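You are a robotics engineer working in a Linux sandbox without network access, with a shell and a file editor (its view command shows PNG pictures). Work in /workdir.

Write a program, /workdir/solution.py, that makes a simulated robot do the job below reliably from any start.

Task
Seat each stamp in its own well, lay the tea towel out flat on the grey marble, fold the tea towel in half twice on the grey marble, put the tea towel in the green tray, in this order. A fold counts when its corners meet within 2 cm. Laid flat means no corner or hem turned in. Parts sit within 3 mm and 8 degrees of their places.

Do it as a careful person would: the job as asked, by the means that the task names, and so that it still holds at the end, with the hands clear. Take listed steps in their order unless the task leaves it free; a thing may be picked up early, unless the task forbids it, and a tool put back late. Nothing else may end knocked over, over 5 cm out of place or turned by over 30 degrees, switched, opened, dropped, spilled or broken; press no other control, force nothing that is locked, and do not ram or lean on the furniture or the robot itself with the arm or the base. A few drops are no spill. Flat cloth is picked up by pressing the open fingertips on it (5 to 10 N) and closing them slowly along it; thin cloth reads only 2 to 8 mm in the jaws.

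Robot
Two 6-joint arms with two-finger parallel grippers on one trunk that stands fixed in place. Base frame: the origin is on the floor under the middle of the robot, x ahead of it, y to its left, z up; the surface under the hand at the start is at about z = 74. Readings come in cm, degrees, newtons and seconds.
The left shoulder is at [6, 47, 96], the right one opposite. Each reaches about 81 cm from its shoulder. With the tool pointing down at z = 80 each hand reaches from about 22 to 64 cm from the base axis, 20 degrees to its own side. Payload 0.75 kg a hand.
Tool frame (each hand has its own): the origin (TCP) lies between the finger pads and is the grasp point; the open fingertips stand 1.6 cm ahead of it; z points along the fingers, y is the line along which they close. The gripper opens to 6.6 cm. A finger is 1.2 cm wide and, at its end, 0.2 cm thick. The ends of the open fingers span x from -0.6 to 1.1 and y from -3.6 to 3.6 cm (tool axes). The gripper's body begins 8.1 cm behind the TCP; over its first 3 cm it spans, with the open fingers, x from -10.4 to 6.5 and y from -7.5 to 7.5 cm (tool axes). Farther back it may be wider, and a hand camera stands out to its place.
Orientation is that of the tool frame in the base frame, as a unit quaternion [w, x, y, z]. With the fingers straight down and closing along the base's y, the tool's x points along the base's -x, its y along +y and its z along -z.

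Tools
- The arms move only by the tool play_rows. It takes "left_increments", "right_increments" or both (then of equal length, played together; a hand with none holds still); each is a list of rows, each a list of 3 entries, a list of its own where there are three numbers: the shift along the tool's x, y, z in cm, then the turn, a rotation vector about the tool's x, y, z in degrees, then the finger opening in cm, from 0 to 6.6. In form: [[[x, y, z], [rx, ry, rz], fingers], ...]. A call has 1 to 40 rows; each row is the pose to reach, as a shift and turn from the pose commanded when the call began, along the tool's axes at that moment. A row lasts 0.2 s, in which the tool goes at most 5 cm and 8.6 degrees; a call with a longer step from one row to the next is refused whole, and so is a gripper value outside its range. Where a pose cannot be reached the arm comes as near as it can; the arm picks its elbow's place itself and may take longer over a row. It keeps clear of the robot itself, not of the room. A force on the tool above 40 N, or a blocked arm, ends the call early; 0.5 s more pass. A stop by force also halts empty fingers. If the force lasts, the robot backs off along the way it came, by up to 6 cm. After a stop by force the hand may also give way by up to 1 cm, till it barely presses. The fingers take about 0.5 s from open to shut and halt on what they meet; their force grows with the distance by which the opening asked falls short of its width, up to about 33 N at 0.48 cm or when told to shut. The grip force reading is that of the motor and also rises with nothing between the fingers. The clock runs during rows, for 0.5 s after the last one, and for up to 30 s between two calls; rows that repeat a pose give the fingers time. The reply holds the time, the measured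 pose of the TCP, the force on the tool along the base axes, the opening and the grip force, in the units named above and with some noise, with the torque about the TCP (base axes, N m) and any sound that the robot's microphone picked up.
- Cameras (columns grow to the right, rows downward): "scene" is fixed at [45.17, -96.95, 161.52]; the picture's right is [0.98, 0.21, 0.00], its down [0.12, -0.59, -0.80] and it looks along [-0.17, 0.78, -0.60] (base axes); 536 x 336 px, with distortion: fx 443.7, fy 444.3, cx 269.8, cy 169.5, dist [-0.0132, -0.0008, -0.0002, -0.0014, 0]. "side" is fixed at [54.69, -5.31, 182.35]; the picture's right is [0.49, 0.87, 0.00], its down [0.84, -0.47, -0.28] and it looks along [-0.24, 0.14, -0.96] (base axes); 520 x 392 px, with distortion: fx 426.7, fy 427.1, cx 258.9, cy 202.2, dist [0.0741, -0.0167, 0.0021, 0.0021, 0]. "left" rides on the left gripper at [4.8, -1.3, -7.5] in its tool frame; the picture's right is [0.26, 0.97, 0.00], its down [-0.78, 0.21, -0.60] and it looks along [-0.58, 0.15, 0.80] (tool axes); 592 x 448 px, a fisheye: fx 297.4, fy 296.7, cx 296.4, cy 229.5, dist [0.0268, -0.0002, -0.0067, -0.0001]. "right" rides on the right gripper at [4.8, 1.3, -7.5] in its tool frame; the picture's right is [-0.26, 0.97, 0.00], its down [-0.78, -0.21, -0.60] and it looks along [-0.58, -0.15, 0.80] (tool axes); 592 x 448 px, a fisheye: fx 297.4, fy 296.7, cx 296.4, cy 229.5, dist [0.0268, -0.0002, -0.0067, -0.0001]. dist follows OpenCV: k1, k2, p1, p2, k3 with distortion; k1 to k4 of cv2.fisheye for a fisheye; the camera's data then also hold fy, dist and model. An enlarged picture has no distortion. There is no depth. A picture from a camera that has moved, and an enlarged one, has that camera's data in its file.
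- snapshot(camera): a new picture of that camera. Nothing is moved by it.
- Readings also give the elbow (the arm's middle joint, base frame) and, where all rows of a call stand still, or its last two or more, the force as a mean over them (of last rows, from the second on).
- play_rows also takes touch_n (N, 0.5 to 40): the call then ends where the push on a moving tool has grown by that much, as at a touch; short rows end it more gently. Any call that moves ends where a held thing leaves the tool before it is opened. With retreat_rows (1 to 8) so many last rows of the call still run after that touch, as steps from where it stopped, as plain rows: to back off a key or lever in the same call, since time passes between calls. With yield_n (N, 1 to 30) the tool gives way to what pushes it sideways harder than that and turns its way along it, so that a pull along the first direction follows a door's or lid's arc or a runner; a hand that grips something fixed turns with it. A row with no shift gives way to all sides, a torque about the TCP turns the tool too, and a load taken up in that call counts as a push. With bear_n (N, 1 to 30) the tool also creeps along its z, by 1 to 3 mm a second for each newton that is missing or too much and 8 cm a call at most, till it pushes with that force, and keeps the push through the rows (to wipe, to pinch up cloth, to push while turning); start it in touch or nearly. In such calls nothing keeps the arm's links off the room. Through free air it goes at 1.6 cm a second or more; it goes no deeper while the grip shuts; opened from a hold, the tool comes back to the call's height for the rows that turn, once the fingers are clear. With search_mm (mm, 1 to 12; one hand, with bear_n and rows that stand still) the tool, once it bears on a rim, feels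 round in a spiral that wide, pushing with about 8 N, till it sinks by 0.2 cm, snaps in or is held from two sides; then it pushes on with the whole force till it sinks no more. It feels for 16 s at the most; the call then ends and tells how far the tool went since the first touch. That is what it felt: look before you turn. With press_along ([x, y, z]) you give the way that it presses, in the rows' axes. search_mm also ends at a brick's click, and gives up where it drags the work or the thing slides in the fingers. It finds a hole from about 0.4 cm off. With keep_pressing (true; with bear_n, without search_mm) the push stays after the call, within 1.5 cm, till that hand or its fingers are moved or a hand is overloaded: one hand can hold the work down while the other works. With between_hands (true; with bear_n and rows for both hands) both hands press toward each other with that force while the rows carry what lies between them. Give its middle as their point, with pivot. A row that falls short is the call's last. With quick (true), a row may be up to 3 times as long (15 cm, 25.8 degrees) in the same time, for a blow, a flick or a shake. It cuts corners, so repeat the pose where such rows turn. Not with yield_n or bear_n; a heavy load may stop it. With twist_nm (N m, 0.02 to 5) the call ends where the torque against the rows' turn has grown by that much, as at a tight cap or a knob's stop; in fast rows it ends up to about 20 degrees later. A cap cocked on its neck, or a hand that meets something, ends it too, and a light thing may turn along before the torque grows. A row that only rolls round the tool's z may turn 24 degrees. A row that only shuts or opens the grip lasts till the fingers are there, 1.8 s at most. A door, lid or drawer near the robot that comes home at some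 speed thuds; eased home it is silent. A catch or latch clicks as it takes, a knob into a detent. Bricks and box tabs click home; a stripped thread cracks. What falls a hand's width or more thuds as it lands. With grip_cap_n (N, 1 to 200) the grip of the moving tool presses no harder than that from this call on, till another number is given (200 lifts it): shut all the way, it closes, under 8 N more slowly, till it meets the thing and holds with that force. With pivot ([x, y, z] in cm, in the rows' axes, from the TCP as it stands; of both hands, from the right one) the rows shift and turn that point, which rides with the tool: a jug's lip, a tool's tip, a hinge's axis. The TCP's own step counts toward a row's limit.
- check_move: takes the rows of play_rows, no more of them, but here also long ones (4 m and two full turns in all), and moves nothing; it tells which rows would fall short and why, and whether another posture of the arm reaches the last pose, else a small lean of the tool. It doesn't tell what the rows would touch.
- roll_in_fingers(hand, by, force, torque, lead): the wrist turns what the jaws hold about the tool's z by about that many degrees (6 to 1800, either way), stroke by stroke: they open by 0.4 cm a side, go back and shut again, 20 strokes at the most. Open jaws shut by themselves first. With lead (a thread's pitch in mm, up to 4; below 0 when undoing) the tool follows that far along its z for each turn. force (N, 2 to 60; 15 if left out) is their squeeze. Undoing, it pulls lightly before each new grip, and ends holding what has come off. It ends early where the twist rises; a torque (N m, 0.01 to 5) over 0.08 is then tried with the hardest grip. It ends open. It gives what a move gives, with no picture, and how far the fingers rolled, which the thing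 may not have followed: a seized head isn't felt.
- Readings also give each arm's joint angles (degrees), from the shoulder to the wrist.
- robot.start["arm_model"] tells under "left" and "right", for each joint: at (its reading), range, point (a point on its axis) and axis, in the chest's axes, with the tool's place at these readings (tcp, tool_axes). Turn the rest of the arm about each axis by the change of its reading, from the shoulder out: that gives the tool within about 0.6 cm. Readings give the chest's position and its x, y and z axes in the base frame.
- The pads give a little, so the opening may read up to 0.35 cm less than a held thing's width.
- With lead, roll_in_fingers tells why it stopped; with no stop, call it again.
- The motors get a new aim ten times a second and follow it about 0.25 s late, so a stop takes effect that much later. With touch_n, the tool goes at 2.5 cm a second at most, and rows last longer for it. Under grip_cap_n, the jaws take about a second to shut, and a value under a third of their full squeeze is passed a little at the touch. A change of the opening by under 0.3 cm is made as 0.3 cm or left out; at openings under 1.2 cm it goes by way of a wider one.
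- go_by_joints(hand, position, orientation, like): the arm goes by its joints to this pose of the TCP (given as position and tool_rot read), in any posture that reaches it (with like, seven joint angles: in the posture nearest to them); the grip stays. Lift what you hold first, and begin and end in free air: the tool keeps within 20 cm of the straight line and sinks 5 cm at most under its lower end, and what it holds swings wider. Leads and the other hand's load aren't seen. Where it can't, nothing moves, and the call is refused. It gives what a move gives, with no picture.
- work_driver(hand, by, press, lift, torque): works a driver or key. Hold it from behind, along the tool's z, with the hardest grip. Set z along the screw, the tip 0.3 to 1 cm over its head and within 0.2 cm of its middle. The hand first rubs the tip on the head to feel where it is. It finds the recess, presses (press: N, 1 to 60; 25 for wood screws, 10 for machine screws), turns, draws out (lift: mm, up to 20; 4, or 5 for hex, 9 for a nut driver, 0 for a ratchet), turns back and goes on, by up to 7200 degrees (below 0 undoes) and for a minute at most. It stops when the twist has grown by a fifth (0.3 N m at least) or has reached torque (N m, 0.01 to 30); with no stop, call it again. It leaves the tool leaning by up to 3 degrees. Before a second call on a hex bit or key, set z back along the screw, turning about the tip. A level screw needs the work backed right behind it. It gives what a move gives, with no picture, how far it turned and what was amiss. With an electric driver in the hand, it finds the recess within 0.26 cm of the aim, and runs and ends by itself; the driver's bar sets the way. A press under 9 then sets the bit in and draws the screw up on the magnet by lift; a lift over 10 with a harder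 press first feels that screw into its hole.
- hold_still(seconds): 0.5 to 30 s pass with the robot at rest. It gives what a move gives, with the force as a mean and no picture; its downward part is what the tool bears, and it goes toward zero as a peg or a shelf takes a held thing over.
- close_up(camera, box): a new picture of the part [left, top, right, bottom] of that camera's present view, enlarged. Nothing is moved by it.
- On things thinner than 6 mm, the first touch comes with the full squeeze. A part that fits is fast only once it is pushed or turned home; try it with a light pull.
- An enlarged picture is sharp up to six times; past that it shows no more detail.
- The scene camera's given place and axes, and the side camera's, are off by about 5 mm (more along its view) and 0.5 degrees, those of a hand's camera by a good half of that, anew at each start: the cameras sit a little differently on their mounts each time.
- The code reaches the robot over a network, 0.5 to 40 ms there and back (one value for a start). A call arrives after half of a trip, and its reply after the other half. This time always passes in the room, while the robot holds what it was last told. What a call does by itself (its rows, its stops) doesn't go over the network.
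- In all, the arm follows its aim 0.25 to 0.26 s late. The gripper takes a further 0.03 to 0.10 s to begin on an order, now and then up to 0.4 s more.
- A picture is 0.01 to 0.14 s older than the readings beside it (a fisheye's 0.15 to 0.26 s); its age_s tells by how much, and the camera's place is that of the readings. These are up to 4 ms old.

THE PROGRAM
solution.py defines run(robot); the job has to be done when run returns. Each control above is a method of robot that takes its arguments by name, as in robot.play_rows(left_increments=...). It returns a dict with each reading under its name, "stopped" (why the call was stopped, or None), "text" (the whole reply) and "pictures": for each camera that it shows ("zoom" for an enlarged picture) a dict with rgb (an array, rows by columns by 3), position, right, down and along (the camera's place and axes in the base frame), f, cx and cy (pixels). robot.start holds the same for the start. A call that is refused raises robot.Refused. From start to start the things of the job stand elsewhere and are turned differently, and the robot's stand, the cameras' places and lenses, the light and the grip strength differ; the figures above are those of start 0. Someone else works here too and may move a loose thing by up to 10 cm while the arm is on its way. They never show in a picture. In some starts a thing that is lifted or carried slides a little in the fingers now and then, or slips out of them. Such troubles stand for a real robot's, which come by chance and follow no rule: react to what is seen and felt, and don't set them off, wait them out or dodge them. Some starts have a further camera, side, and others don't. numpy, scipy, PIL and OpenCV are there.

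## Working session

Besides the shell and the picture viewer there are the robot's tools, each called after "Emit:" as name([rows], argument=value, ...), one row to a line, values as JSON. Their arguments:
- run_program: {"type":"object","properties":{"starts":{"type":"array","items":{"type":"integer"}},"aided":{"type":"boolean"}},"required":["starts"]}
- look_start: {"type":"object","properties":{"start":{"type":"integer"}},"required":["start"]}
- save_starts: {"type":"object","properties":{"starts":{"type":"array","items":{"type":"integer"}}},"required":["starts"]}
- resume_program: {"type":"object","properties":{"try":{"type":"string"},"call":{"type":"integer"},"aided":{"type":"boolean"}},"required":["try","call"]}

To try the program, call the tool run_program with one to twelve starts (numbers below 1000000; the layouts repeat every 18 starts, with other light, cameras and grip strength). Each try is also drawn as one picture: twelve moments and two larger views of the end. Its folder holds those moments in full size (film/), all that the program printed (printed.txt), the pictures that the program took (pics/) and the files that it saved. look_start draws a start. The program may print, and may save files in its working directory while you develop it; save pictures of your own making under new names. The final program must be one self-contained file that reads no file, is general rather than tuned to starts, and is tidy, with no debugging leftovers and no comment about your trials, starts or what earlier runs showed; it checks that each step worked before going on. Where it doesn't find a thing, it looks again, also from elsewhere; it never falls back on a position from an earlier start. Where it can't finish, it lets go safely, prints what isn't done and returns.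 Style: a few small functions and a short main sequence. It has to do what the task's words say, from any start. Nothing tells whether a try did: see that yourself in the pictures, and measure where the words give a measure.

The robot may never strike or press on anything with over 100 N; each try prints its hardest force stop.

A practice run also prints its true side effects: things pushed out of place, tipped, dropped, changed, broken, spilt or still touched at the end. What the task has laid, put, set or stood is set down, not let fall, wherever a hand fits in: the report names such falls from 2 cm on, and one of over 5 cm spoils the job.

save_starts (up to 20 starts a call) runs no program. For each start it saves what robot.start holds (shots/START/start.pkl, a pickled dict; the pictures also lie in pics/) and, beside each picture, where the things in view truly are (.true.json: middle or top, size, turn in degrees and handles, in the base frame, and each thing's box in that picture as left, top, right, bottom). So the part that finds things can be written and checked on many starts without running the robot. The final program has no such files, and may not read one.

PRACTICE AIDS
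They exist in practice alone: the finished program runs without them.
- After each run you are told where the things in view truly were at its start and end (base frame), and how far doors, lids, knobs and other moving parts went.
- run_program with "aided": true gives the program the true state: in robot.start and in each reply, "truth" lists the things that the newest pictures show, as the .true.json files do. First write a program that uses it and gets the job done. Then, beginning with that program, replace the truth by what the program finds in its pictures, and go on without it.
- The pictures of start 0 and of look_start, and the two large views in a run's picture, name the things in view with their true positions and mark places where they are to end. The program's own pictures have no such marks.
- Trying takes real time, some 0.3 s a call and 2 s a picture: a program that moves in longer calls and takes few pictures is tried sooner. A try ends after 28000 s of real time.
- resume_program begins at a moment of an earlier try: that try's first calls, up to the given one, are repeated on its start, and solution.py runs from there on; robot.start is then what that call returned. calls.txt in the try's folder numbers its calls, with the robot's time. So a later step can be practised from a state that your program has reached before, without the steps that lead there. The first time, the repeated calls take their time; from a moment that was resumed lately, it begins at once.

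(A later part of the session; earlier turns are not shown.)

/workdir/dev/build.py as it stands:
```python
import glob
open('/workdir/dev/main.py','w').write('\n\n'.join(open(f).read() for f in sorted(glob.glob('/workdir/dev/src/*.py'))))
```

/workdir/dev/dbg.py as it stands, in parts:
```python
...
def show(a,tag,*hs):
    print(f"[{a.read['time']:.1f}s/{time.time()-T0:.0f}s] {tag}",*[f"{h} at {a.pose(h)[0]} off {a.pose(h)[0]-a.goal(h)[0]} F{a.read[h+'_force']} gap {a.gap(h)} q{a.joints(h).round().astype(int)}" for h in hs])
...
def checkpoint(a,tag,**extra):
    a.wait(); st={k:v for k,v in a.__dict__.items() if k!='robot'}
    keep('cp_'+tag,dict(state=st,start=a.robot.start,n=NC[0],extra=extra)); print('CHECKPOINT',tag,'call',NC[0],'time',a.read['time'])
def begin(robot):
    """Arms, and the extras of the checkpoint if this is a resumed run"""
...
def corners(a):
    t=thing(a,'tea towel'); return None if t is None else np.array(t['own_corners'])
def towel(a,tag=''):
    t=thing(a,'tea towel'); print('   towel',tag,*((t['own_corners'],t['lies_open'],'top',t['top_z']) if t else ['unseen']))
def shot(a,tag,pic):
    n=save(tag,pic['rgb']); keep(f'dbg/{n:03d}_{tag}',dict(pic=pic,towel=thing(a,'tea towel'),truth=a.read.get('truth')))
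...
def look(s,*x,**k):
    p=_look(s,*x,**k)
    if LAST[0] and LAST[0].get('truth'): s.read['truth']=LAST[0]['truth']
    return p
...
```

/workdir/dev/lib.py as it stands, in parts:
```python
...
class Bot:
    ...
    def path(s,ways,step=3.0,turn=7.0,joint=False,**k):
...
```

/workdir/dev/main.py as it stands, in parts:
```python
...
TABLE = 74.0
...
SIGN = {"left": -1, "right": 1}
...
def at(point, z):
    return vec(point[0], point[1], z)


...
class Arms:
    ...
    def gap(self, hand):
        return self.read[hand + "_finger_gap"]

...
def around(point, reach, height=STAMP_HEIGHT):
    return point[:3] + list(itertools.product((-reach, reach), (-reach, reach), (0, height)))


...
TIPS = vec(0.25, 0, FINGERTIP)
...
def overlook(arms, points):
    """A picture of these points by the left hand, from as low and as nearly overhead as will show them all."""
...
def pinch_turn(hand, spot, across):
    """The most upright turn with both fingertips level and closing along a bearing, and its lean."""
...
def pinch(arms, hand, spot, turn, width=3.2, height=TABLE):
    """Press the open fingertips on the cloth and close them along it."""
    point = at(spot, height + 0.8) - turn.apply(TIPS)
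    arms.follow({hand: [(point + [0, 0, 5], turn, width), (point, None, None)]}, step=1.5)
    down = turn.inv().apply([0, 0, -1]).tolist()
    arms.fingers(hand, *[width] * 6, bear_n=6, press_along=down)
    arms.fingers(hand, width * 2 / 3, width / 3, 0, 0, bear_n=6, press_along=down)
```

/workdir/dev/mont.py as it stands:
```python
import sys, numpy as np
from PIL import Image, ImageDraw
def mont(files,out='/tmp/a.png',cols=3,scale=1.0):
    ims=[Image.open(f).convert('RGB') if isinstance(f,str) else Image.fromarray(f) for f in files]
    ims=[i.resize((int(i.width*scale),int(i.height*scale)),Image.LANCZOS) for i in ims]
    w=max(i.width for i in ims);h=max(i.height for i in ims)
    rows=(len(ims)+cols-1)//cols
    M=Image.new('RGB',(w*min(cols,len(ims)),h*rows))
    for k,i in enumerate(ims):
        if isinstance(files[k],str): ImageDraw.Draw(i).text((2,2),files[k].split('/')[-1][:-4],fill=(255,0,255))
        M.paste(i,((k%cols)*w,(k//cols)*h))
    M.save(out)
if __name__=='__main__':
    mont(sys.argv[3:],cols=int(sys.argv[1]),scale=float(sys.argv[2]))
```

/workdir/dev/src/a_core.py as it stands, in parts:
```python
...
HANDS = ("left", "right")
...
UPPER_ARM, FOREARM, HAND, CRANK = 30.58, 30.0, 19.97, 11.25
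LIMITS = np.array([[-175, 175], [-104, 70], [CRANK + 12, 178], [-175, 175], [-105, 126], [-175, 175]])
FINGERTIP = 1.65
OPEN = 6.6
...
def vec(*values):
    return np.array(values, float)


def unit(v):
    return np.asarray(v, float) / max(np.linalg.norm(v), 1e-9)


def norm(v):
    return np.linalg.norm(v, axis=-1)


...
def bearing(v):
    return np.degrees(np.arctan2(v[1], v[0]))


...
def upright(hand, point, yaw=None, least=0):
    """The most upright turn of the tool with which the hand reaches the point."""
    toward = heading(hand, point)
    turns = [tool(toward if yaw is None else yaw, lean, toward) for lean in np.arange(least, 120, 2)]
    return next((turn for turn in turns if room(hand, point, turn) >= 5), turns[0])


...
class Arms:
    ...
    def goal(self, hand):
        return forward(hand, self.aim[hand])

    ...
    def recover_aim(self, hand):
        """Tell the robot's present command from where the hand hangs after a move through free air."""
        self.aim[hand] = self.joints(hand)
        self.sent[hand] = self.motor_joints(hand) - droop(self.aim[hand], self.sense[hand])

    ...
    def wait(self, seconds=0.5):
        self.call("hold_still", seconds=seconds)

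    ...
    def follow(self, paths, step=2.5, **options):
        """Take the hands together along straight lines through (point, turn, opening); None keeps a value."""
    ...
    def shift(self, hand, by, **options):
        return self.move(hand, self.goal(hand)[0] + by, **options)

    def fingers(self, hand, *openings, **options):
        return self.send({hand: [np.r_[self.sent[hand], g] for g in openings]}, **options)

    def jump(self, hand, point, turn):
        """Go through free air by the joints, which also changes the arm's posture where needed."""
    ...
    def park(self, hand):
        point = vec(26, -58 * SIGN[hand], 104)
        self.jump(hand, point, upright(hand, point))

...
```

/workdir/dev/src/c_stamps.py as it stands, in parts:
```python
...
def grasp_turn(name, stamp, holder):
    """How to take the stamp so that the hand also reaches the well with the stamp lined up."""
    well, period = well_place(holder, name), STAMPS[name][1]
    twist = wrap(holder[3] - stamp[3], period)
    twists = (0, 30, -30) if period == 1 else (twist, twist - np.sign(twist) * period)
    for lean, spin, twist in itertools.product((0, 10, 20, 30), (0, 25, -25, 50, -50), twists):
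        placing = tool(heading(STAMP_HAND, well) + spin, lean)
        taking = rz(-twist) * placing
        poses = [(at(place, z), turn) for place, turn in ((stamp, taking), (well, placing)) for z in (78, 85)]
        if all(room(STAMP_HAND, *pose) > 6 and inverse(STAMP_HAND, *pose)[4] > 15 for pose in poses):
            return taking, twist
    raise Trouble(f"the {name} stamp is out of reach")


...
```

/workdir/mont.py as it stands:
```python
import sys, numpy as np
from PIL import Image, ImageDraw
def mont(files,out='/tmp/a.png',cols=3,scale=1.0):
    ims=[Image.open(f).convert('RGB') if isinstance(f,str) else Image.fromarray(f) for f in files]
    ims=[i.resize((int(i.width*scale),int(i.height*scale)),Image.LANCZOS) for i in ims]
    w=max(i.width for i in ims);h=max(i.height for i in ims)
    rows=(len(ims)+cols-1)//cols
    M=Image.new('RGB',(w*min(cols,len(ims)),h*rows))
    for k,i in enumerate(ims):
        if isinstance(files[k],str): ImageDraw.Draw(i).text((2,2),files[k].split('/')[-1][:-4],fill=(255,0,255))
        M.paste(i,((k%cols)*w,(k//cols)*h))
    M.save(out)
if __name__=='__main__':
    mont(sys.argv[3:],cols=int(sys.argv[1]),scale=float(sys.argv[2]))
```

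```bash
cd /workdir; sed -i 's/\[CRANK + 12, 178\]/[CRANK + 26, 178]/' dev/src/a_core.py; sed -i 's/itertools.product((0, 10, 20, 30), (0, 25, -25, 50, -50), twists)/itertools.product((0, 10, 15, 20, 25, 30), (0, 25, -25, 50, -50), twists)/' dev/src/c_stamps.py; python3 dev/build.py; cat >> dev/dbg.py <<'E'
def variant(name):
    os.makedirs('/workdir/locks',exist_ok=True)
    for i in range(99):
        try: os.mkdir(f'/workdir/locks/{name}_{i}'); print('VARIANT',i,time.strftime('%H:%M:%S')); return i
        except FileExistsError: pass
def survey_dbg(a,yc,tag):
    a.follow({h:[(None,None,OPEN)] for h in HANDS}); a.park('right')
    area=np.array([[x,yc+y,74] for x in (21,61) for y in (-26,0,26)],float)
    pic=overlook(a,area); shot(a,tag,pic); towel(a); return pic
E
cat > solution.py <<'E'
import sys; sys.path.insert(0,'/workdir/dev')
from dbg import *
def P(h,p,yaw=None,g=None): return (p,upright(h,p,yaw),g)
def run(robot):
    a,cp=begin(robot); yc=cp['yc']; v=variant('e32')
    y=yc-2; span=39.5
    def both(x,z,s=span): return {'left':P('left',vec(x,y+s/2,z),-90),'right':P('right',vec(x,y-s/2,z),90)}
    def go(*S,**k): return a.follow({h:[s[h] for s in S] for h in HANDS},**k)
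    go(both(36,95,38),both(32,110),step=2); show(a,'both','left','right'); towel(a); a.robot.snapshot(camera='scene')
    if v<2:
        go(both(20,110),both(19,106),both(49,78.5),both(53,77.2),step=2); d=1
    else:
        go(both(57,110),both(58,106),both(29,78.5),both(25,77.2),step=2); d=-1
    show(a,'laid','left','right'); towel(a)
    if v==1:
        a.follow({h:[(a.goal(h)[0]-[0,0,1.3],None,None)] for h in HANDS},step=0.7); show(a,'low','left','right')
        a.follow({h:[(None,None,g) for g in (1,2,3,3.5,3.5)] for h in HANDS}); towel(a)
        a.follow({h:[(a.goal(h)[0]+[0,0,6],None,None)] for h in HANDS},step=1)
    else:
        a.follow({h:[(None,None,2.5),(None,None,2.5),(None,None,2.5)] for h in HANDS},step=1); towel(a)
        a.follow({h:[(a.goal(h)[0]+[d,0,6],None,None)] for h in HANDS},step=1)
    show(a,'up','left','right'); towel(a)
    survey_dbg(a,yc,'laid')
    checkpoint(a,'flat',yc=yc); print(time.strftime('%H:%M:%S'))
E
```

```text
(no output)
```

Emit:
resume_program(try="031_start13", call=111, aided=true)

```text
start 13: the program ran to its end; ended at 198 s after 11 calls; force stops 0; side effects: none; picture: runs/032_start13/film.png
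truly, at the start (base frame, cm): round biscuit stamp middle [28.0, -28.7, 77.2], turned -90.0 degrees; square biscuit stamp middle [34.5, -14.3, 77.2], turned -65.0 degrees; six-sided biscuit stamp middle [40.4, -13.6, 77.2], turned 109.0 degrees; oval biscuit stamp middle [34.5, -21.5, 77.2], turned -40.0 degrees; three-sided biscuit stamp middle [35.0, -29.1, 77.2], turned -125.0 degrees; diamond biscuit stamp middle [28.0, -14.3, 77.2], turned -120.0 degrees; oblong biscuit stamp middle [40.7, -21.5, 77.2], turned -80.0 degrees; tea towel middle [41.3, 16.9, 75.7], its own corners [[40.6, 2.8, 74.1], [47.1, 16.2, 74.1], [35.8, 28.5, 74.1], [44.8, 20.7, 77.6]], 21% lying open; grey marble top [41.0, 15.0, 74.0], turned -90.0 degrees; towel tray top [40.9, 48.0, 74.4], turned -95.0 degrees; drying board middle [40.5, -21.5, 74.5], turned -90.0 degrees; green tray middle [40.9, 48.0, 75.1], turned -95.0 degrees; stamp holder middle [50.8, -21.5, 75.8], turned -90.0 degrees; skinning box front clip middle [37.0, -35.1, 74.6], turned to 0.0 degrees (shut 0.0, open 90.0)
truly, at the end (base frame, cm): round biscuit stamp middle [28.0, -28.7, 77.2], turned -90.0 degrees; square biscuit stamp middle [34.5, -14.3, 77.2], turned -65.0 degrees; six-sided biscuit stamp middle [40.4, -13.6, 77.2], turned 109.0 degrees; oval biscuit stamp middle [34.5, -21.5, 77.2], turned -40.0 degrees; three-sided biscuit stamp middle [35.0, -29.1, 77.2], turned -125.0 degrees; diamond biscuit stamp middle [28.0, -14.3, 77.2], turned -120.0 degrees; oblong biscuit stamp middle [40.7, -21.5, 77.2], turned -80.0 degrees; tea towel middle [40.7, 13.9, 74.2], its own corners [[25.7, 36.1, 74.1], [25.1, -8.3, 74.3], [53.5, -8.5, 75.3], [51.5, 35.1, 74.5]], 90% lying open; grey marble top [41.0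, 15.0, 74.0], turned -90.0 degrees; towel tray top [40.9, 48.0, 74.4], turned -95.0 degrees; grid middle [30.5, -64.0, 76.4], turned -90.0 degrees; skinning box back clip middle [37.0, -49.9, 74.6], turned to 0.0 degrees (shut 0.0, open 90.0); skinning box right clip middle [26.7, -42.5, 74.6], turned to 0.0 degrees (shut 0.0, open 90.0); skinning box middle [46.0, -64.0, 77.5], turned -90.0 degrees; skinning box lid middle [37.0, -42.5, 75.7], turned -180.0 degrees; skinning box front clip middle [37.0, -35.1, 74.6], turned to 0.0 degrees (shut 0.0, open 90.0)
truly, parts that move: skinning box front clip turns from 0 (shut) to 90 (open) degrees: 0 at the start, 0 to 0 on the way, 0 at the end; skinning box back clip turns from 0 (shut) to 90 (open) degrees: 0 at the start, 0 to 0 on the way, 0 at the end; skinning box right clip turns from 0 (shut) to 90 (open) degrees: 0 at the start, 0 to 0 on the way, 0 at the end; skinning box left clip turns from 0 (shut) to 90 (open) degrees: 0 at the start, 0 to 0 on the way, 0 at the end
```

Emit:
resume_program(try="031_start13", call=111, aided=true)

```text
start 13: the program ran to its end; ended at 204 s after 12 calls; force stops 0; side effects: none; picture: runs/033_start13/film.png
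truly, at the start (base frame, cm): round biscuit stamp middle [28.0, -28.7, 77.2], turned -90.0 degrees; square biscuit stamp middle [34.5, -14.3, 77.2], turned -65.0 degrees; six-sided biscuit stamp middle [40.4, -13.6, 77.2], turned 109.0 degrees; oval biscuit stamp middle [34.5, -21.5, 77.2], turned -40.0 degrees; three-sided biscuit stamp middle [35.0, -29.1, 77.2], turned -125.0 degrees; diamond biscuit stamp middle [28.0, -14.3, 77.2], turned -120.0 degrees; oblong biscuit stamp middle [40.7, -21.5, 77.2], turned -80.0 degrees; tea towel middle [41.3, 16.9, 75.7], its own corners [[40.6, 2.8, 74.1], [47.1, 16.2, 74.1], [35.8, 28.5, 74.1], [44.8, 20.7, 77.6]], 21% lying open; grey marble top [41.0, 15.0, 74.0], turned -90.0 degrees; towel tray top [40.9, 48.0, 74.4], turned -95.0 degrees; drying board middle [40.5, -21.5, 74.5], turned -90.0 degrees; green tray middle [40.9, 48.0, 75.1], turned -95.0 degrees; stamp holder middle [50.8, -21.5, 75.8], turned -90.0 degrees; skinning box front clip middle [37.0, -35.1, 74.6], turned to 0.0 degrees (shut 0.0, open 90.0)
truly, at the end (base frame, cm): round biscuit stamp middle [28.0, -28.7, 77.2], turned -90.0 degrees; square biscuit stamp middle [34.5, -14.3, 77.2], turned -65.0 degrees; six-sided biscuit stamp middle [40.4, -13.6, 77.2], turned 109.0 degrees; oval biscuit stamp middle [34.5, -21.5, 77.2], turned -40.0 degrees; three-sided biscuit stamp middle [35.0, -29.1, 77.2], turned -125.0 degrees; diamond biscuit stamp middle [28.0, -14.3, 77.2], turned -120.0 degrees; oblong biscuit stamp middle [40.7, -21.5, 77.2], turned -80.0 degrees; tea towel middle [40.8, 14.0, 74.2], its own corners [[26.1, 36.4, 74.2], [25.1, -7.9, 74.3], [52.6, -8.6, 74.9], [51.7, 35.3, 74.3]], 90% lying open; grey marble top [41.0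, 15.0, 74.0], turned -90.0 degrees; towel tray top [40.9, 48.0, 74.4], turned -95.0 degrees; grid middle [30.5, -64.0, 76.4], turned -90.0 degrees; skinning box back clip middle [37.0, -49.9, 74.6], turned to 0.0 degrees (shut 0.0, open 90.0); skinning box right clip middle [26.7, -42.5, 74.6], turned to 0.0 degrees (shut 0.0, open 90.0); skinning box middle [46.0, -64.0, 77.5], turned -90.0 degrees; skinning box lid middle [37.0, -42.5, 75.7], turned -180.0 degrees; skinning box front clip middle [37.0, -35.1, 74.6], turned to 0.0 degrees (shut 0.0, open 90.0)
truly, parts that move: skinning box front clip turns from 0 (shut) to 90 (open) degrees: 0 at the start, 0 to 0 on the way, 0 at the end; skinning box right clip turns from 0 (shut) to 90 (open) degrees: 0 at the start, 0 to 0 on the way, 0 at the end; skinning box left clip turns from 0 (shut) to 90 (open) degrees: 0 at the start, 0 to 0 on the way, 0 at the end; skinning box back clip turns from 0 (shut) to 90 (open) degrees: 0 at the start, 0 to 0 on the way, 0 at the end
```

Emit:
resume_program(try="031_start13", call=111, aided=true)

```text
start 13: the program ran to its end; ended at 199 s after 11 calls; force stops 0; side effects: none; picture: runs/034_start13/film.png
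truly, at the start (base frame, cm): round biscuit stamp middle [28.0, -28.7, 77.2], turned -90.0 degrees; square biscuit stamp middle [34.5, -14.3, 77.2], turned -65.0 degrees; six-sided biscuit stamp middle [40.4, -13.6, 77.2], turned 109.0 degrees; oval biscuit stamp middle [34.5, -21.5, 77.2], turned -40.0 degrees; three-sided biscuit stamp middle [35.0, -29.1, 77.2], turned -125.0 degrees; diamond biscuit stamp middle [28.0, -14.3, 77.2], turned -120.0 degrees; oblong biscuit stamp middle [40.7, -21.5, 77.2], turned -80.0 degrees; tea towel middle [41.3, 16.9, 75.7], its own corners [[40.6, 2.8, 74.1], [47.1, 16.2, 74.1], [35.8, 28.5, 74.1], [44.8, 20.7, 77.6]], 21% lying open; grey marble top [41.0, 15.0, 74.0], turned -90.0 degrees; towel tray top [40.9, 48.0, 74.4], turned -95.0 degrees; drying board middle [40.5, -21.5, 74.5], turned -90.0 degrees; green tray middle [40.9, 48.0, 75.1], turned -95.0 degrees; stamp holder middle [50.8, -21.5, 75.8], turned -90.0 degrees; skinning box front clip middle [37.0, -35.1, 74.6], turned to 0.0 degrees (shut 0.0, open 90.0)
truly, at the end (base frame, cm): round biscuit stamp middle [28.0, -28.7, 77.2], turned -90.0 degrees; square biscuit stamp middle [34.5, -14.3, 77.2], turned -65.0 degrees; six-sided biscuit stamp middle [40.4, -13.6, 77.2], turned 109.0 degrees; oval biscuit stamp middle [34.5, -21.5, 77.2], turned -40.0 degrees; three-sided biscuit stamp middle [35.0, -29.1, 77.2], turned -125.0 degrees; diamond biscuit stamp middle [28.0, -14.3, 77.2], turned -120.0 degrees; oblong biscuit stamp middle [40.7, -21.5, 77.2], turned -80.0 degrees; tea towel middle [38.3, 13.7, 74.1], its own corners [[52.8, 35.7, 75.7], [54.4, -8.0, 74.2], [23.5, -8.8, 74.1], [22.3, 34.8, 74.1]], 98% lying open; grey marble top [41.0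, 15.0, 74.0], turned -90.0 degrees; towel tray top [40.9, 48.0, 74.4], turned -95.0 degrees; grid middle [30.5, -64.0, 76.4], turned -90.0 degrees; skinning box back clip middle [37.0, -49.9, 74.6], turned to 0.0 degrees (shut 0.0, open 90.0); skinning box right clip middle [26.7, -42.5, 74.6], turned to 0.0 degrees (shut 0.0, open 90.0); skinning box lid middle [37.0, -42.5, 75.7], turned -180.0 degrees; skinning box middle [46.0, -64.0, 77.5], turned -90.0 degrees; skinning box front clip middle [37.0, -35.1, 74.6], turned to 0.0 degrees (shut 0.0, open 90.0)
truly, parts that move: skinning box front clip turns from 0 (shut) to 90 (open) degrees: 0 at the start, 0 to 0 on the way, 0 at the end; skinning box right clip turns from 0 (shut) to 90 (open) degrees: 0 at the start, 0 to 0 on the way, 0 at the end; skinning box back clip turns from 0 (shut) to 90 (open) degrees: 0 at the start, 0 to 0 on the way, 0 at the end
```

```bash
cd /workdir; for r in 032 033 034; do cat runs/${r}_start13/log.txt | cut -c1-230; done; python3 dev/mont.py 3 1 runs/03[234]_start13/dbg/001_laid.jpg runs/03[234]_start13/pics/*scene.png
```

```text
resumed /workdir/runs/031_start13/cp_two.pkl
VARIANT 0 02:17:32
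[179.2s/216s] both left at [ 31.89  32.68 109.94] off [-0.11 -0.07 -0.06] F[1.9, 0.4, -6.1] gap 0.23 q[ 29 -12  95   0  96 -61] right at [ 31.96  -6.69 109.96] off [-0.04  0.06 -0.04] F[-10.9, -16.1, -10.7] gap 0.23 q[ 57  27  44 
   towel  [[31.4, 35.9, 80.6], [32.9, -7.5, 79.1], [32.2, -8.3, 108.1], [31.0, 34.4, 107.9]] 0.13 top 109.3
[186.4s/277s] laid left at [52.93 32.77 77.39] off [-0.07  0.02  0.19] F[-13.7, 3.6, 3.3] gap 0.23 q[ 17  42  83   0  55 -73] right at [53.07 -6.78 77.28] off [ 0.07 -0.03  0.08] F[2.9, 2.5, 3.2] gap 0.23 q[ 41  61  46   0  61 -49
   towel  [[25.7, 36.1, 74.1], [25.1, -8.3, 74.3], [53.6, -8.3, 75.4], [52.0, 34.6, 75.3]] 0.9 top 76.8
   towel  [[25.7, 36.1, 74.1], [25.1, -8.3, 74.3], [53.5, -8.5, 75.3], [51.5, 35.1, 74.5]] 0.9 top 75.9
[189.7s/290s] up left at [53.89 32.79 83.21] off [-0.11  0.04  0.01] F[0.1, -0.5, -7.7] gap 2.53 q[ 17  37  78   0  64 -74] right at [54.01 -6.7  83.38] off [0.01 0.05 0.18] F[0.0, 0.9, -6.0] gap 2.53 q[ 40  59  38   0  71 -50]
   towel  [[25.7, 36.1, 74.1], [25.1, -8.3, 74.3], [53.5, -8.5, 75.3], [51.5, 35.1, 74.5]] 0.9 top 75.9
   towel  [[25.7, 36.1, 74.1], [25.1, -8.3, 74.3], [53.5, -8.5, 75.3], [51.5, 35.1, 74.5]] 0.9 top 75.9
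CHECKPOINT flat call 122 time 198.2
02:19:32
resumed /workdir/runs/031_start13/cp_two.pkl
VARIANT 1 02:20:52
[179.2s/27s] both left at [ 31.87  32.68 109.92] off [-0.13 -0.07 -0.08] F[1.9, 0.4, -6.2] gap 0.23 q[ 29 -11  95   0  97 -61] right at [ 31.98  -6.67 109.94] off [-0.02  0.08 -0.06] F[-10.6, -15.7, -10.4] gap 0.23 q[ 57  27  44  
   towel  [[31.2, 35.9, 80.6], [33.0, -7.5, 79.1], [32.2, -8.3, 108.1], [31.0, 34.4, 107.9]] 0.13 top 109.3
[186.5s/62s] laid left at [53.   32.74 77.41] off [ 0.   -0.01  0.21] F[-14.1, 3.7, 3.4] gap 0.23 q[ 17  42  83   0  55 -74] right at [53.07 -6.83 77.12] off [ 0.07 -0.08 -0.08] F[4.1, 3.3, 2.8] gap 0.23 q[ 41  61  46   0  62 -50]
   towel  [[25.7, 36.2, 74.1], [25.1, -8.2, 74.3], [53.6, -8.3, 75.3], [52.1, 34.6, 75.4]] 0.9 top 76.7
[187.4s/66s] low left at [52.88 32.77 76.07] off [-0.12  0.02  0.17] F[1.4, -1.3, 4.6] gap 0.23 q[ 17  43  84   0  53 -74] right at [53.03 -6.84 76.02] off [ 0.03 -0.09  0.12] F[0.2, -0.2, 4.7] gap 0.23 q[ 41  62  47   0  60 -49]
   towel  [[26.1, 36.4, 74.2], [25.1, -7.9, 74.3], [52.1, -8.6, 74.3], [50.0, 34.8, 74.3]] 0.89 top 75.4
[195.7s/107s] up left at [52.96 32.82 81.88] off [-0.04  0.07 -0.02] F[0.3, 0.0, -7.6] gap 3.5 q[ 17  37  82   0  61 -73] right at [53.15 -6.97 81.84] off [ 0.15 -0.22 -0.06] F[-0.5, -0.3, -6.4] gap 3.47 q[ 40  57  45   0  66 -49]
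   towel  [[26.1, 36.4, 74.2], [25.1, -7.9, 74.3], [52.6, -8.6, 74.9], [51.7, 35.3, 74.3]] 0.9 top 75.3
   towel  [[26.1, 36.4, 74.2], [25.1, -7.9, 74.3], [52.6, -8.6, 74.9], [51.7, 35.3, 74.3]] 0.9 top 75.3
CHECKPOINT flat call 123 time 203.5
02:22:57
resumed /workdir/runs/031_start13/cp_two.pkl
VARIANT 2 02:23:43
[179.2s/17s] both left at [ 31.86  32.69 109.98] off [-0.14 -0.06 -0.02] F[1.8, 0.3, -6.0] gap 0.23 q[ 29 -12  95   0  97 -61] right at [ 31.98  -6.72 109.92] off [-0.02  0.03 -0.08] F[-10.9, -16.3, -10.9] gap 0.23 q[ 57  27  44  
   towel  [[31.0, 35.9, 80.6], [33.0, -7.5, 79.1], [32.3, -8.4, 108.1], [31.0, 34.4, 107.9]] 0.13 top 109.3
[187.6s/43s] laid left at [24.97 32.67 77.26] off [-0.03 -0.08  0.06] F[6.6, -4.9, -6.2] gap 0.21 q[ 37  10 145   0  25 -52] right at [25.05 -6.68 77.2 ] off [ 0.05  0.07 -0.  ] F[6.5, 11.7, -6.2] gap 0.23 q[ 65  35  97   0  48 -2
   towel  [[52.9, 35.9, 75.6], [54.5, -8.0, 74.3], [25.3, -8.7, 75.5], [24.1, 34.4, 74.9]] 0.93 top 76.8
   towel  [[52.8, 35.7, 75.7], [54.4, -8.0, 74.2], [23.5, -8.8, 74.1], [22.3, 34.8, 74.1]] 0.98 top 75.7
[190.9s/49s] up left at [23.94 32.7  83.21] off [-0.06 -0.05  0.01] F[0.0, 1.0, -8.5] gap 2.51 q[ 39  -4 144   0  40 -52] right at [24.01 -6.68 83.13] off [ 0.01  0.07 -0.07] F[0.2, -1.3, -8.0] gap 2.53 q[ 66  28  96   0  56 -24]
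   towel  [[52.8, 35.7, 75.7], [54.4, -8.0, 74.2], [23.5, -8.8, 74.1], [22.3, 34.8, 74.1]] 0.98 top 75.7
   towel  [[52.8, 35.7, 75.7], [54.4, -8.0, 74.2], [23.5, -8.8, 74.1], [22.3, 34.8, 74.1]] 0.98 top 75.7
CHECKPOINT flat call 122 time 199.1
02:24:39
```

View /tmp/a.png

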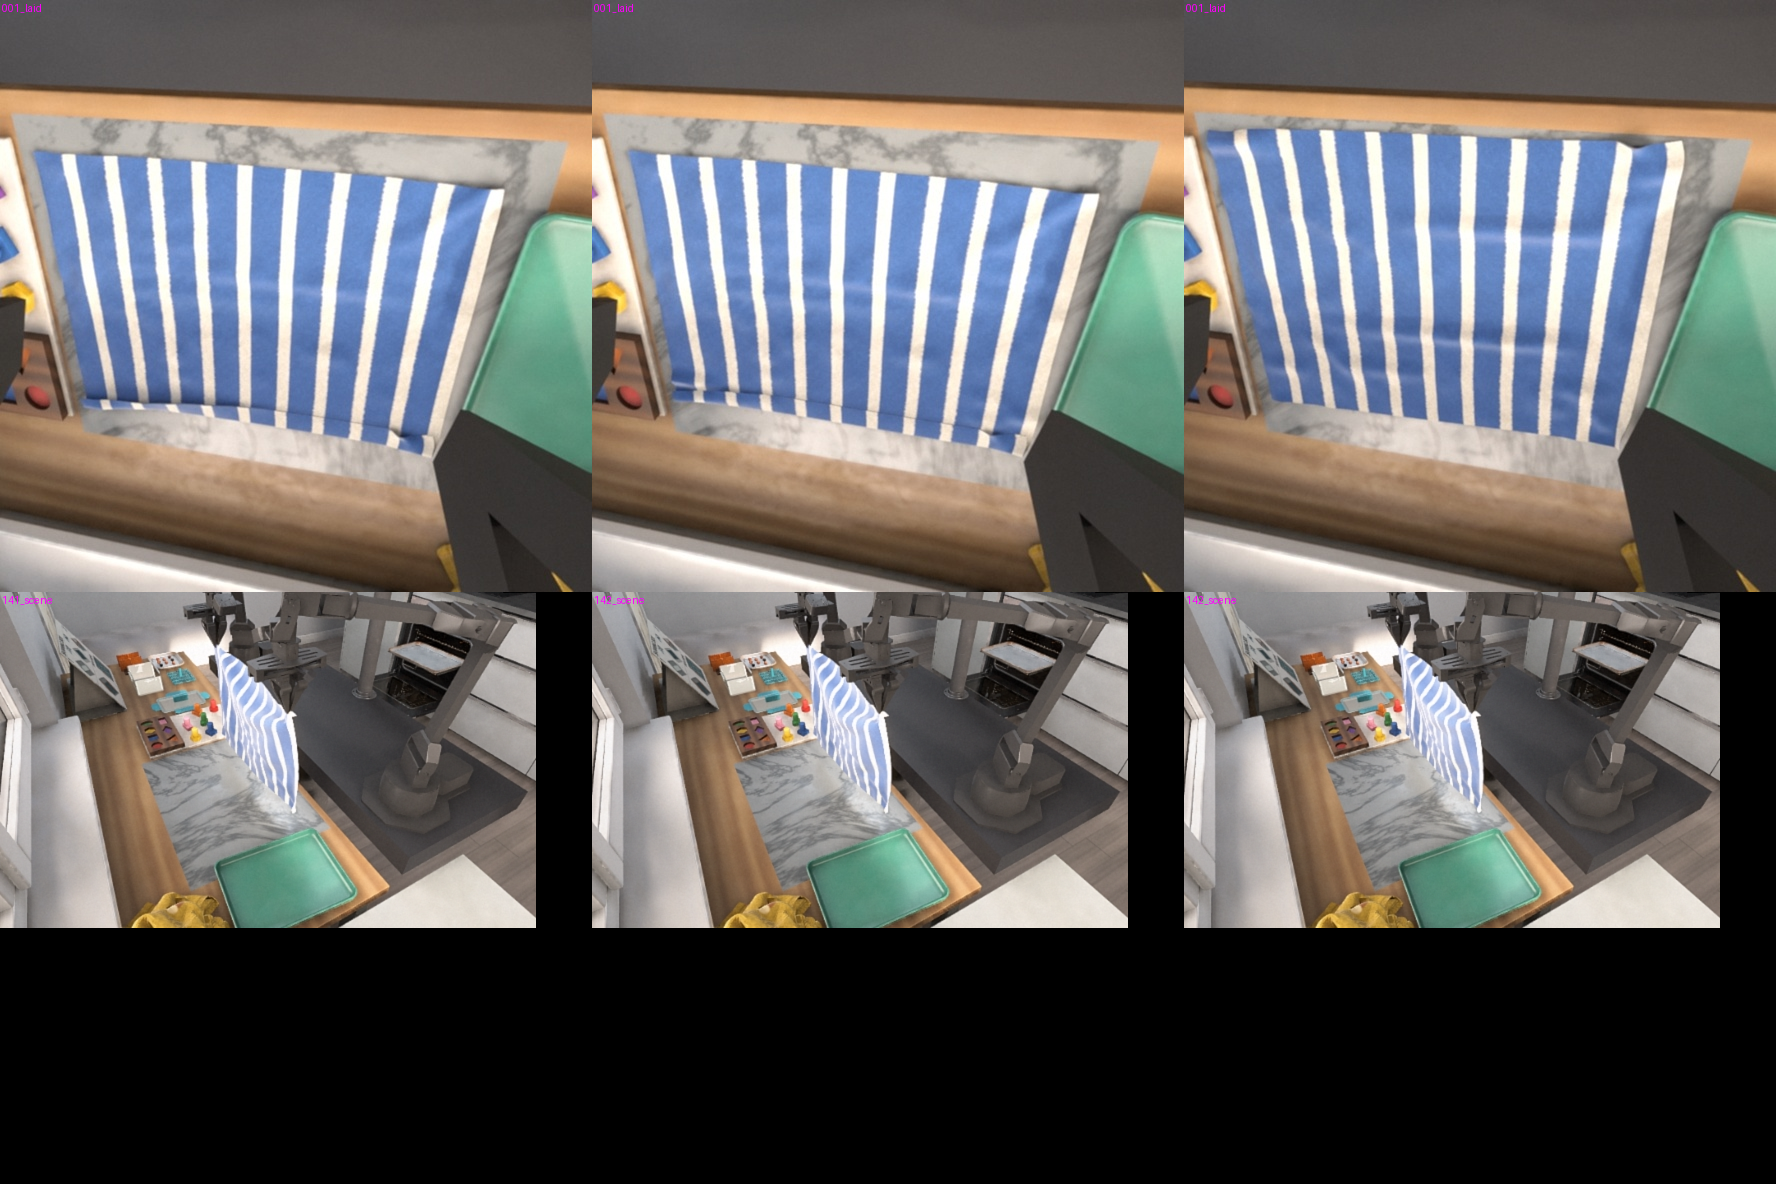

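```bash
cd /workdir
cat > solution.py <<'E'
import sys; sys.path.insert(0,'/workdir/dev')
from dbg import *
def P(h,p,yaw=None,g=None): return (p,upright(h,p,yaw),g)
def meet(a):
    c=corners(a); print('   meet 03/12',norm(c[0]-c[3]).round(1),norm(c[1]-c[2]).round(1),'01/23',norm(c[0]-c[1]).round(1),norm(c[2]-c[3]).round(1),'02/13',norm(c[0]-c[2]).round(1),norm(c[1]-c[3]).round(1))
def run(robot):
    a,cp=begin(robot); yc=cp['yc']
    c=corners(a)[:,:2]; ends={'left':(c[0]+c[3])/2,'right':(c[1]+c[2])/2}; l=unit(ends['left']-ends['right']); w=vec(l[1],-l[0])
    for h in HANDS:
        spot=ends[h]+SIGN[h]*2.5*l; turn,lean=pinch_turn(h,spot,bearing(w)); a.jump(h,at(spot,86),turn); pinch(a,h,spot,turn); show(a,'pinched',h)
    a.follow({h:[(a.goal(h)[0]+[0,0,3],None,None)] for h in HANDS}); [a.recover_aim(h) for h in HANDS]; show(a,'up',*HANDS); towel(a)
    y=yc-2; span=39
    def both(x,z,s=span): return {'left':P('left',vec(x,y+s/2,z),-90),'right':P('right',vec(x,y-s/2,z),90)}
    def go(*S,**k): return a.follow({h:[s[h] for s in S] for h in HANDS},**k)
    go(both(39,94),both(46,94),step=2); a.wait(); towel(a); a.robot.snapshot(camera='scene')
    go(both(43,90),both(30,78.5),both(26,77.2),step=1.5); towel(a)
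    a.follow({h:[(None,None,2.5),(None,None,2.5),(None,None,2.5),(a.goal(h)[0]+[-1,0,6],None,None)] for h in HANDS},step=1); towel(a); meet(a)
    survey_dbg(a,yc,'fold1'); checkpoint(a,'fold1',yc=yc)
    c=corners(a)[:,:2]; l=unit(c[0]+c[3]-c[1]-c[2]); w=vec(l[1],-l[0]); spot=c.mean(0)-7.5*w
    h='left'; turn,lean=pinch_turn(h,spot,bearing(l)); a.jump(h,at(spot,86),turn); pinch(a,h,spot,turn,4); show(a,'pinched',h)
    a.shift(h,vec(0,0,3)); a.recover_aim(h); show(a,'up',h)
    a.shift(h,vec(0,0,22),step=2); a.wait(); towel(a); a.robot.snapshot(camera='scene'); show(a,'hang',h); checkpoint(a,'hang2',yc=yc)
    y=yc+5
    a.follow({h:[P(h,vec(54,y,101),-90),P(h,vec(51,y,97),-90),P(h,vec(32,y,78.5),-90),P(h,vec(28,y,77.4),-90)]},step=1.5); towel(a)
    a.follow({h:[(None,None,2.5),(None,None,2.5),(None,None,2.5),(a.goal(h)[0]+[-1,0,6],None,None)]},step=1); towel(a); meet(a)
    survey_dbg(a,yc,'fold2'); a.robot.snapshot(camera='scene'); checkpoint(a,'fold2',yc=yc)
E
```

```text
(no output)
```

Emit:
resume_program(try="034_start13", call=122, aided=true)

```text
start 13: the program ran to its end; ended at 276 s after 38 calls; force stops 0; side effects: none; picture: runs/035_start13/film.png
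truly, at the start (base frame, cm): round biscuit stamp middle [28.0, -28.7, 77.2], turned -90.0 degrees; square biscuit stamp middle [34.5, -14.3, 77.2], turned -65.0 degrees; six-sided biscuit stamp middle [40.4, -13.6, 77.2], turned 109.0 degrees; oval biscuit stamp middle [34.5, -21.5, 77.2], turned -40.0 degrees; three-sided biscuit stamp middle [35.0, -29.1, 77.2], turned -125.0 degrees; diamond biscuit stamp middle [28.0, -14.3, 77.2], turned -120.0 degrees; oblong biscuit stamp middle [40.7, -21.5, 77.2], turned -80.0 degrees; tea towel middle [41.3, 16.9, 75.7], its own corners [[40.6, 2.8, 74.1], [47.1, 16.2, 74.1], [35.8, 28.5, 74.1], [44.8, 20.7, 77.6]], 21% lying open; grey marble top [41.0, 15.0, 74.0], turned -90.0 degrees; towel tray top [40.9, 48.0, 74.4], turned -95.0 degrees; drying board middle [40.5, -21.5, 74.5], turned -90.0 degrees; green tray middle [40.9, 48.0, 75.1], turned -95.0 degrees; stamp holder middle [50.8, -21.5, 75.8], turned -90.0 degrees; skinning box front clip middle [37.0, -35.1, 74.6], turned to 0.0 degrees (shut 0.0, open 90.0)
truly, at the end (base frame, cm): round biscuit stamp middle [28.0, -28.7, 77.2], turned -90.0 degrees; square biscuit stamp middle [34.5, -14.3, 77.2], turned -65.0 degrees; six-sided biscuit stamp middle [40.4, -13.6, 77.2], turned 109.0 degrees; oval biscuit stamp middle [34.5, -21.5, 77.2], turned -40.0 degrees; three-sided biscuit stamp middle [35.0, -29.1, 77.2], turned -125.0 degrees; diamond biscuit stamp middle [28.0, -14.3, 77.2], turned -120.0 degrees; oblong biscuit stamp middle [40.7, -21.5, 77.2], turned -80.0 degrees; tea towel middle [37.6, 20.2, 75.1], its own corners [[46.6, 9.9, 75.1], [41.1, 12.8, 74.4], [42.7, 13.3, 74.1], [44.2, 11.4, 74.1]], 24% lying open; grey marble top [41.0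, 15.0, 74.0], turned -90.0 degrees; towel tray top [40.9, 48.0, 74.4], turned -95.0 degrees; grid middle [30.5, -64.0, 76.4], turned -90.0 degrees; skinning box back clip middle [37.0, -49.9, 74.6], turned to 0.0 degrees (shut 0.0, open 90.0); skinning box right clip middle [26.7, -42.5, 74.6], turned to 0.0 degrees (shut 0.0, open 90.0); skinning box middle [46.0, -64.0, 77.5], turned -90.0 degrees; skinning box lid middle [37.0, -42.5, 75.7], turned -180.0 degrees; skinning box front clip middle [37.0, -35.1, 74.6], turned to 0.0 degrees (shut 0.0, open 90.0)
truly, parts that move: skinning box front clip turns from 0 (shut) to 90 (open) degrees: 0 at the start, 0 to 0 on the way, 0 at the end; skinning box right clip turns from 0 (shut) to 90 (open) degrees: 0 at the start, 0 to 0 on the way, 0 at the end; skinning box back clip turns from 0 (shut) to 90 (open) degrees: 0 at the start, 0 to 0 on the way, 0 at the end; skinning box left clip turns from 0 (shut) to 90 (open) degrees: 0 at the start, 0 to 0 on the way, 0 at the end
```

```bash
cd /workdir; cat runs/035_start13/log.txt | cut -c1-230; python3 dev/mont.py 3 1 runs/035_start13/pics/*scene.png runs/035_start13/dbg/*.jpg
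```

```text
resumed /workdir/runs/034_start13/cp_flat.pkl
[212.0s/95s] pinched left at [37.71 32.4  75.75] off [0. 0. 0.] F[0.7, -0.5, 13.9] gap 0.23 q[ 25  25 121   0  33 -63]
[224.8s/145s] pinched right at [38.81 -5.35 75.71] off [0. 0. 0.] F[-2.8, -3.2, 9.9] gap 0.25 q[ 52  50  70   0  59 -40]
[226.0s/151s] up left at [37.69 32.4  78.54] off [0. 0. 0.] F[-0.3, 1.6, -7.7] gap 0.23 q[ 25  20 121   0  38 -63] right at [38.85 -5.28 78.45] off [0. 0. 0.] F[0.4, 0.6, -6.9] gap 0.25 q[ 52  47  70   0  62 -40]
   towel  [[50.4, 36.3, 75.5], [53.1, -7.5, 74.2], [25.3, -9.2, 74.1], [23.2, 35.1, 74.1]] 0.89 top 78.4
   towel  [[48.0, 35.7, 79.6], [47.0, -8.2, 77.8], [46.8, -8.7, 78.1], [47.0, 35.2, 78.1]] 0.08 top 93.5
   towel  [[39.3, 35.4, 75.7], [40.4, -8.5, 74.7], [39.8, -8.9, 74.5], [39.7, 35.4, 74.1]] 0.46 top 76.9
   towel  [[39.2, 35.0, 75.9], [40.4, -8.5, 74.6], [39.8, -9.0, 74.5], [39.5, 35.2, 74.1]] 0.49 top 76.2
   meet 03/12 1.8 0.8 01/23 43.5 44.2 02/13 44.0 43.7
   towel  [[39.2, 35.0, 75.9], [40.4, -8.5, 74.6], [39.8, -9.0, 74.5], [39.5, 35.2, 74.1]] 0.49 top 76.2
CHECKPOINT fold1 call 142 time 245.7
   note: 253.0 play_rows ['stopped in row 2 (left hand): the held thing left the tool; the commanded pose is now the measured one']
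[253.0s/212s] pinched left at [32.69 13.04 75.89] off [0. 0. 0.] F[-1.4, 1.7, 2.1] gap 1.22 q[ 52  35 101   0  44  53]
[253.9s/217s] up left at [33.   12.7  79.59] off [0. 0. 0.] F[-0.3, -0.5, -7.7] gap 0.23 q[ 52  30 100   0  48  53]
   towel  [[41.8, 11.4, 80.6], [38.5, 8.1, 79.6], [38.3, 10.1, 78.8], [40.3, 10.2, 79.7]] 0.07 top 101.6
[257.6s/235s] hang left at [ 33.02  12.69 101.6 ] off [ 0.02 -0.01  0.01] F[1.0, -1.8, -6.1] gap 0.23 q[52 14 80  0 84 52]
CHECKPOINT hang2 call 151 time 258.7
   towel  [[46.6, 9.9, 75.1], [41.1, 12.8, 74.4], [42.7, 13.3, 74.1], [44.2, 11.4, 74.1]] 0.24 top 77.4
   towel  [[46.6, 9.9, 75.1], [41.1, 12.8, 74.4], [42.7, 13.3, 74.1], [44.2, 11.4, 74.1]] 0.24 top 77.7
   meet 03/12 3.0 1.7 01/23 6.3 2.4 02/13 5.3 3.4
   towel  [[46.6, 9.9, 75.1], [41.1, 12.8, 74.4], [42.7, 13.3, 74.1], [44.2, 11.4, 74.1]] 0.24 top 77.7
CHECKPOINT fold2 call 160 time 276.1
```

View /tmp/a.png

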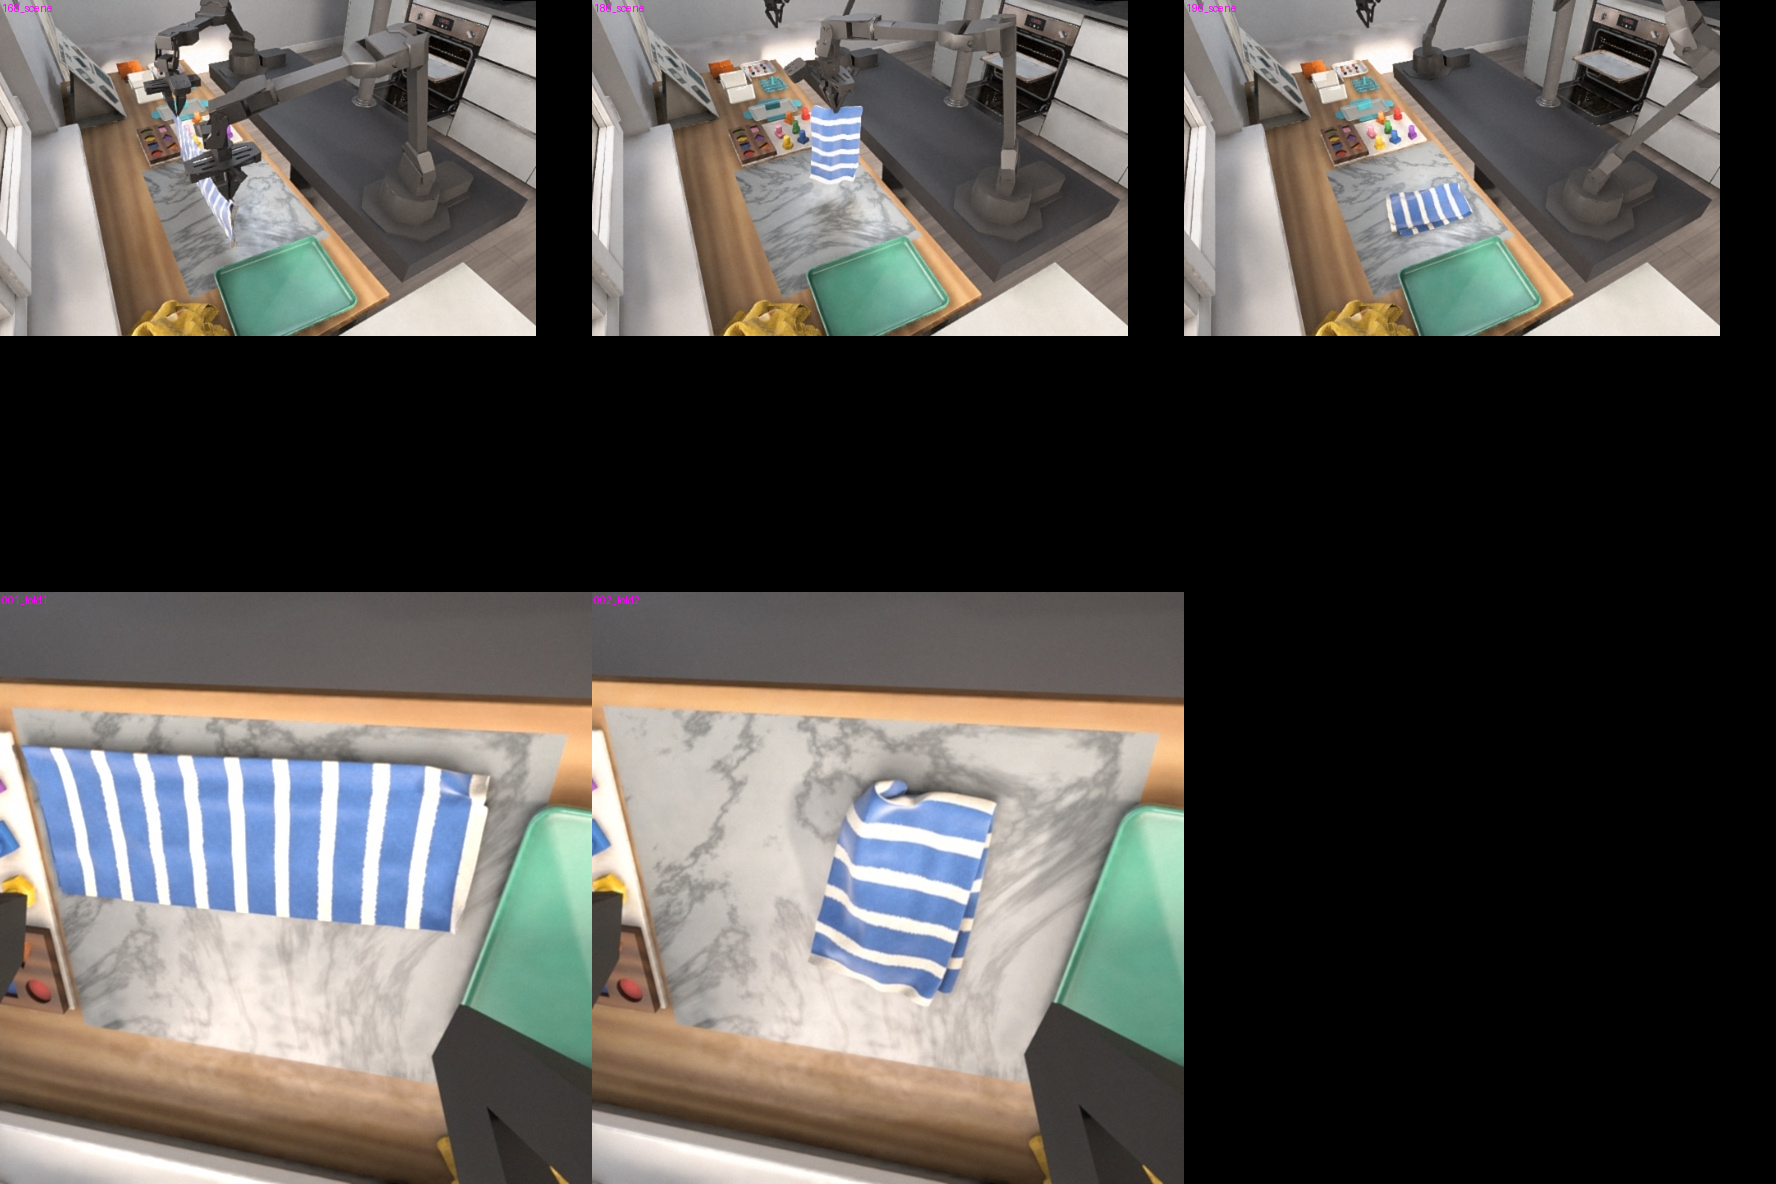

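```bash
cd /workdir
cat >> dev/dbg.py <<'E'
def P(h,p,yaw=None,g=None): return (p,upright(h,p,yaw),g)
def meet(a):
    c=corners(a); print('   meet 03/12',norm(c[0]-c[3]).round(1),norm(c[1]-c[2]).round(1),'01/23',norm(c[0]-c[1]).round(1),norm(c[2]-c[3]).round(1),'02/13',norm(c[0]-c[2]).round(1),norm(c[1]-c[3]).round(1))
E
cat > solution.py <<'E'
import sys; sys.path.insert(0,'/workdir/dev')
from dbg import *
def pinch2(a,h,spot,turn,width,force):
    point = at(spot, TABLE + 0.9) - turn.apply(TIPS)
    a.follow({h: [(point + [0, 0, 5], turn, width), (point, None, None)]}, step=1.5)
    down = turn.inv().apply([0, 0, -1]).tolist()
    a.fingers(h, *[width] * 6, bear_n=force, press_along=down); show(a,'pressed',h)
    for _ in range(3):
        g=a.gap(h); ok=a.fingers(h, *np.arange(g-0.6,0,-0.6), 0, 0, bear_n=force, press_along=down); show(a,'closed',h)
        if ok: break
def run(robot):
    a,cp=begin(robot); yc=cp['yc']; v=variant('e36')
    width,force=[(4,6),(6,10),(2.5,10)][v]
    c=corners(a)[:,:2]; l=unit(c[0]+c[3]-c[1]-c[2]); w=vec(l[1],-l[0]); spot=c.mean(0)-7.3*w
    h='left'; turn,lean=pinch_turn(h,spot,bearing(l)); a.jump(h,at(spot,86),turn); pinch2(a,h,spot,turn,width,force)
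    a.shift(h,vec(0,0,3)); a.recover_aim(h); show(a,'up',h)
    a.shift(h,vec(0,0,22),step=2); a.wait(); towel(a); meet(a); a.robot.snapshot(camera='scene'); show(a,'hang',h); checkpoint(a,'hang2',yc=yc)
    y=yc+5
    a.follow({h:[P(h,vec(54,y,101),-90),P(h,vec(51,y,97),-90),P(h,vec(32,y,78.5),-90),P(h,vec(28,y,77.4),-90)]},step=1.5); towel(a)
    a.follow({h:[(None,None,2.5),(None,None,2.5),(None,None,2.5),(a.goal(h)[0]+[-1,0,6],None,None)]},step=1); towel(a); meet(a)
    a.follow({h:[P(h,vec(38,y,92),0,OPEN)]}); shot(a,'fold2',a.look(h,around(vec(39,y,74),14,1))); checkpoint(a,'fold2',yc=yc)
E
```

```text
(no output)
```

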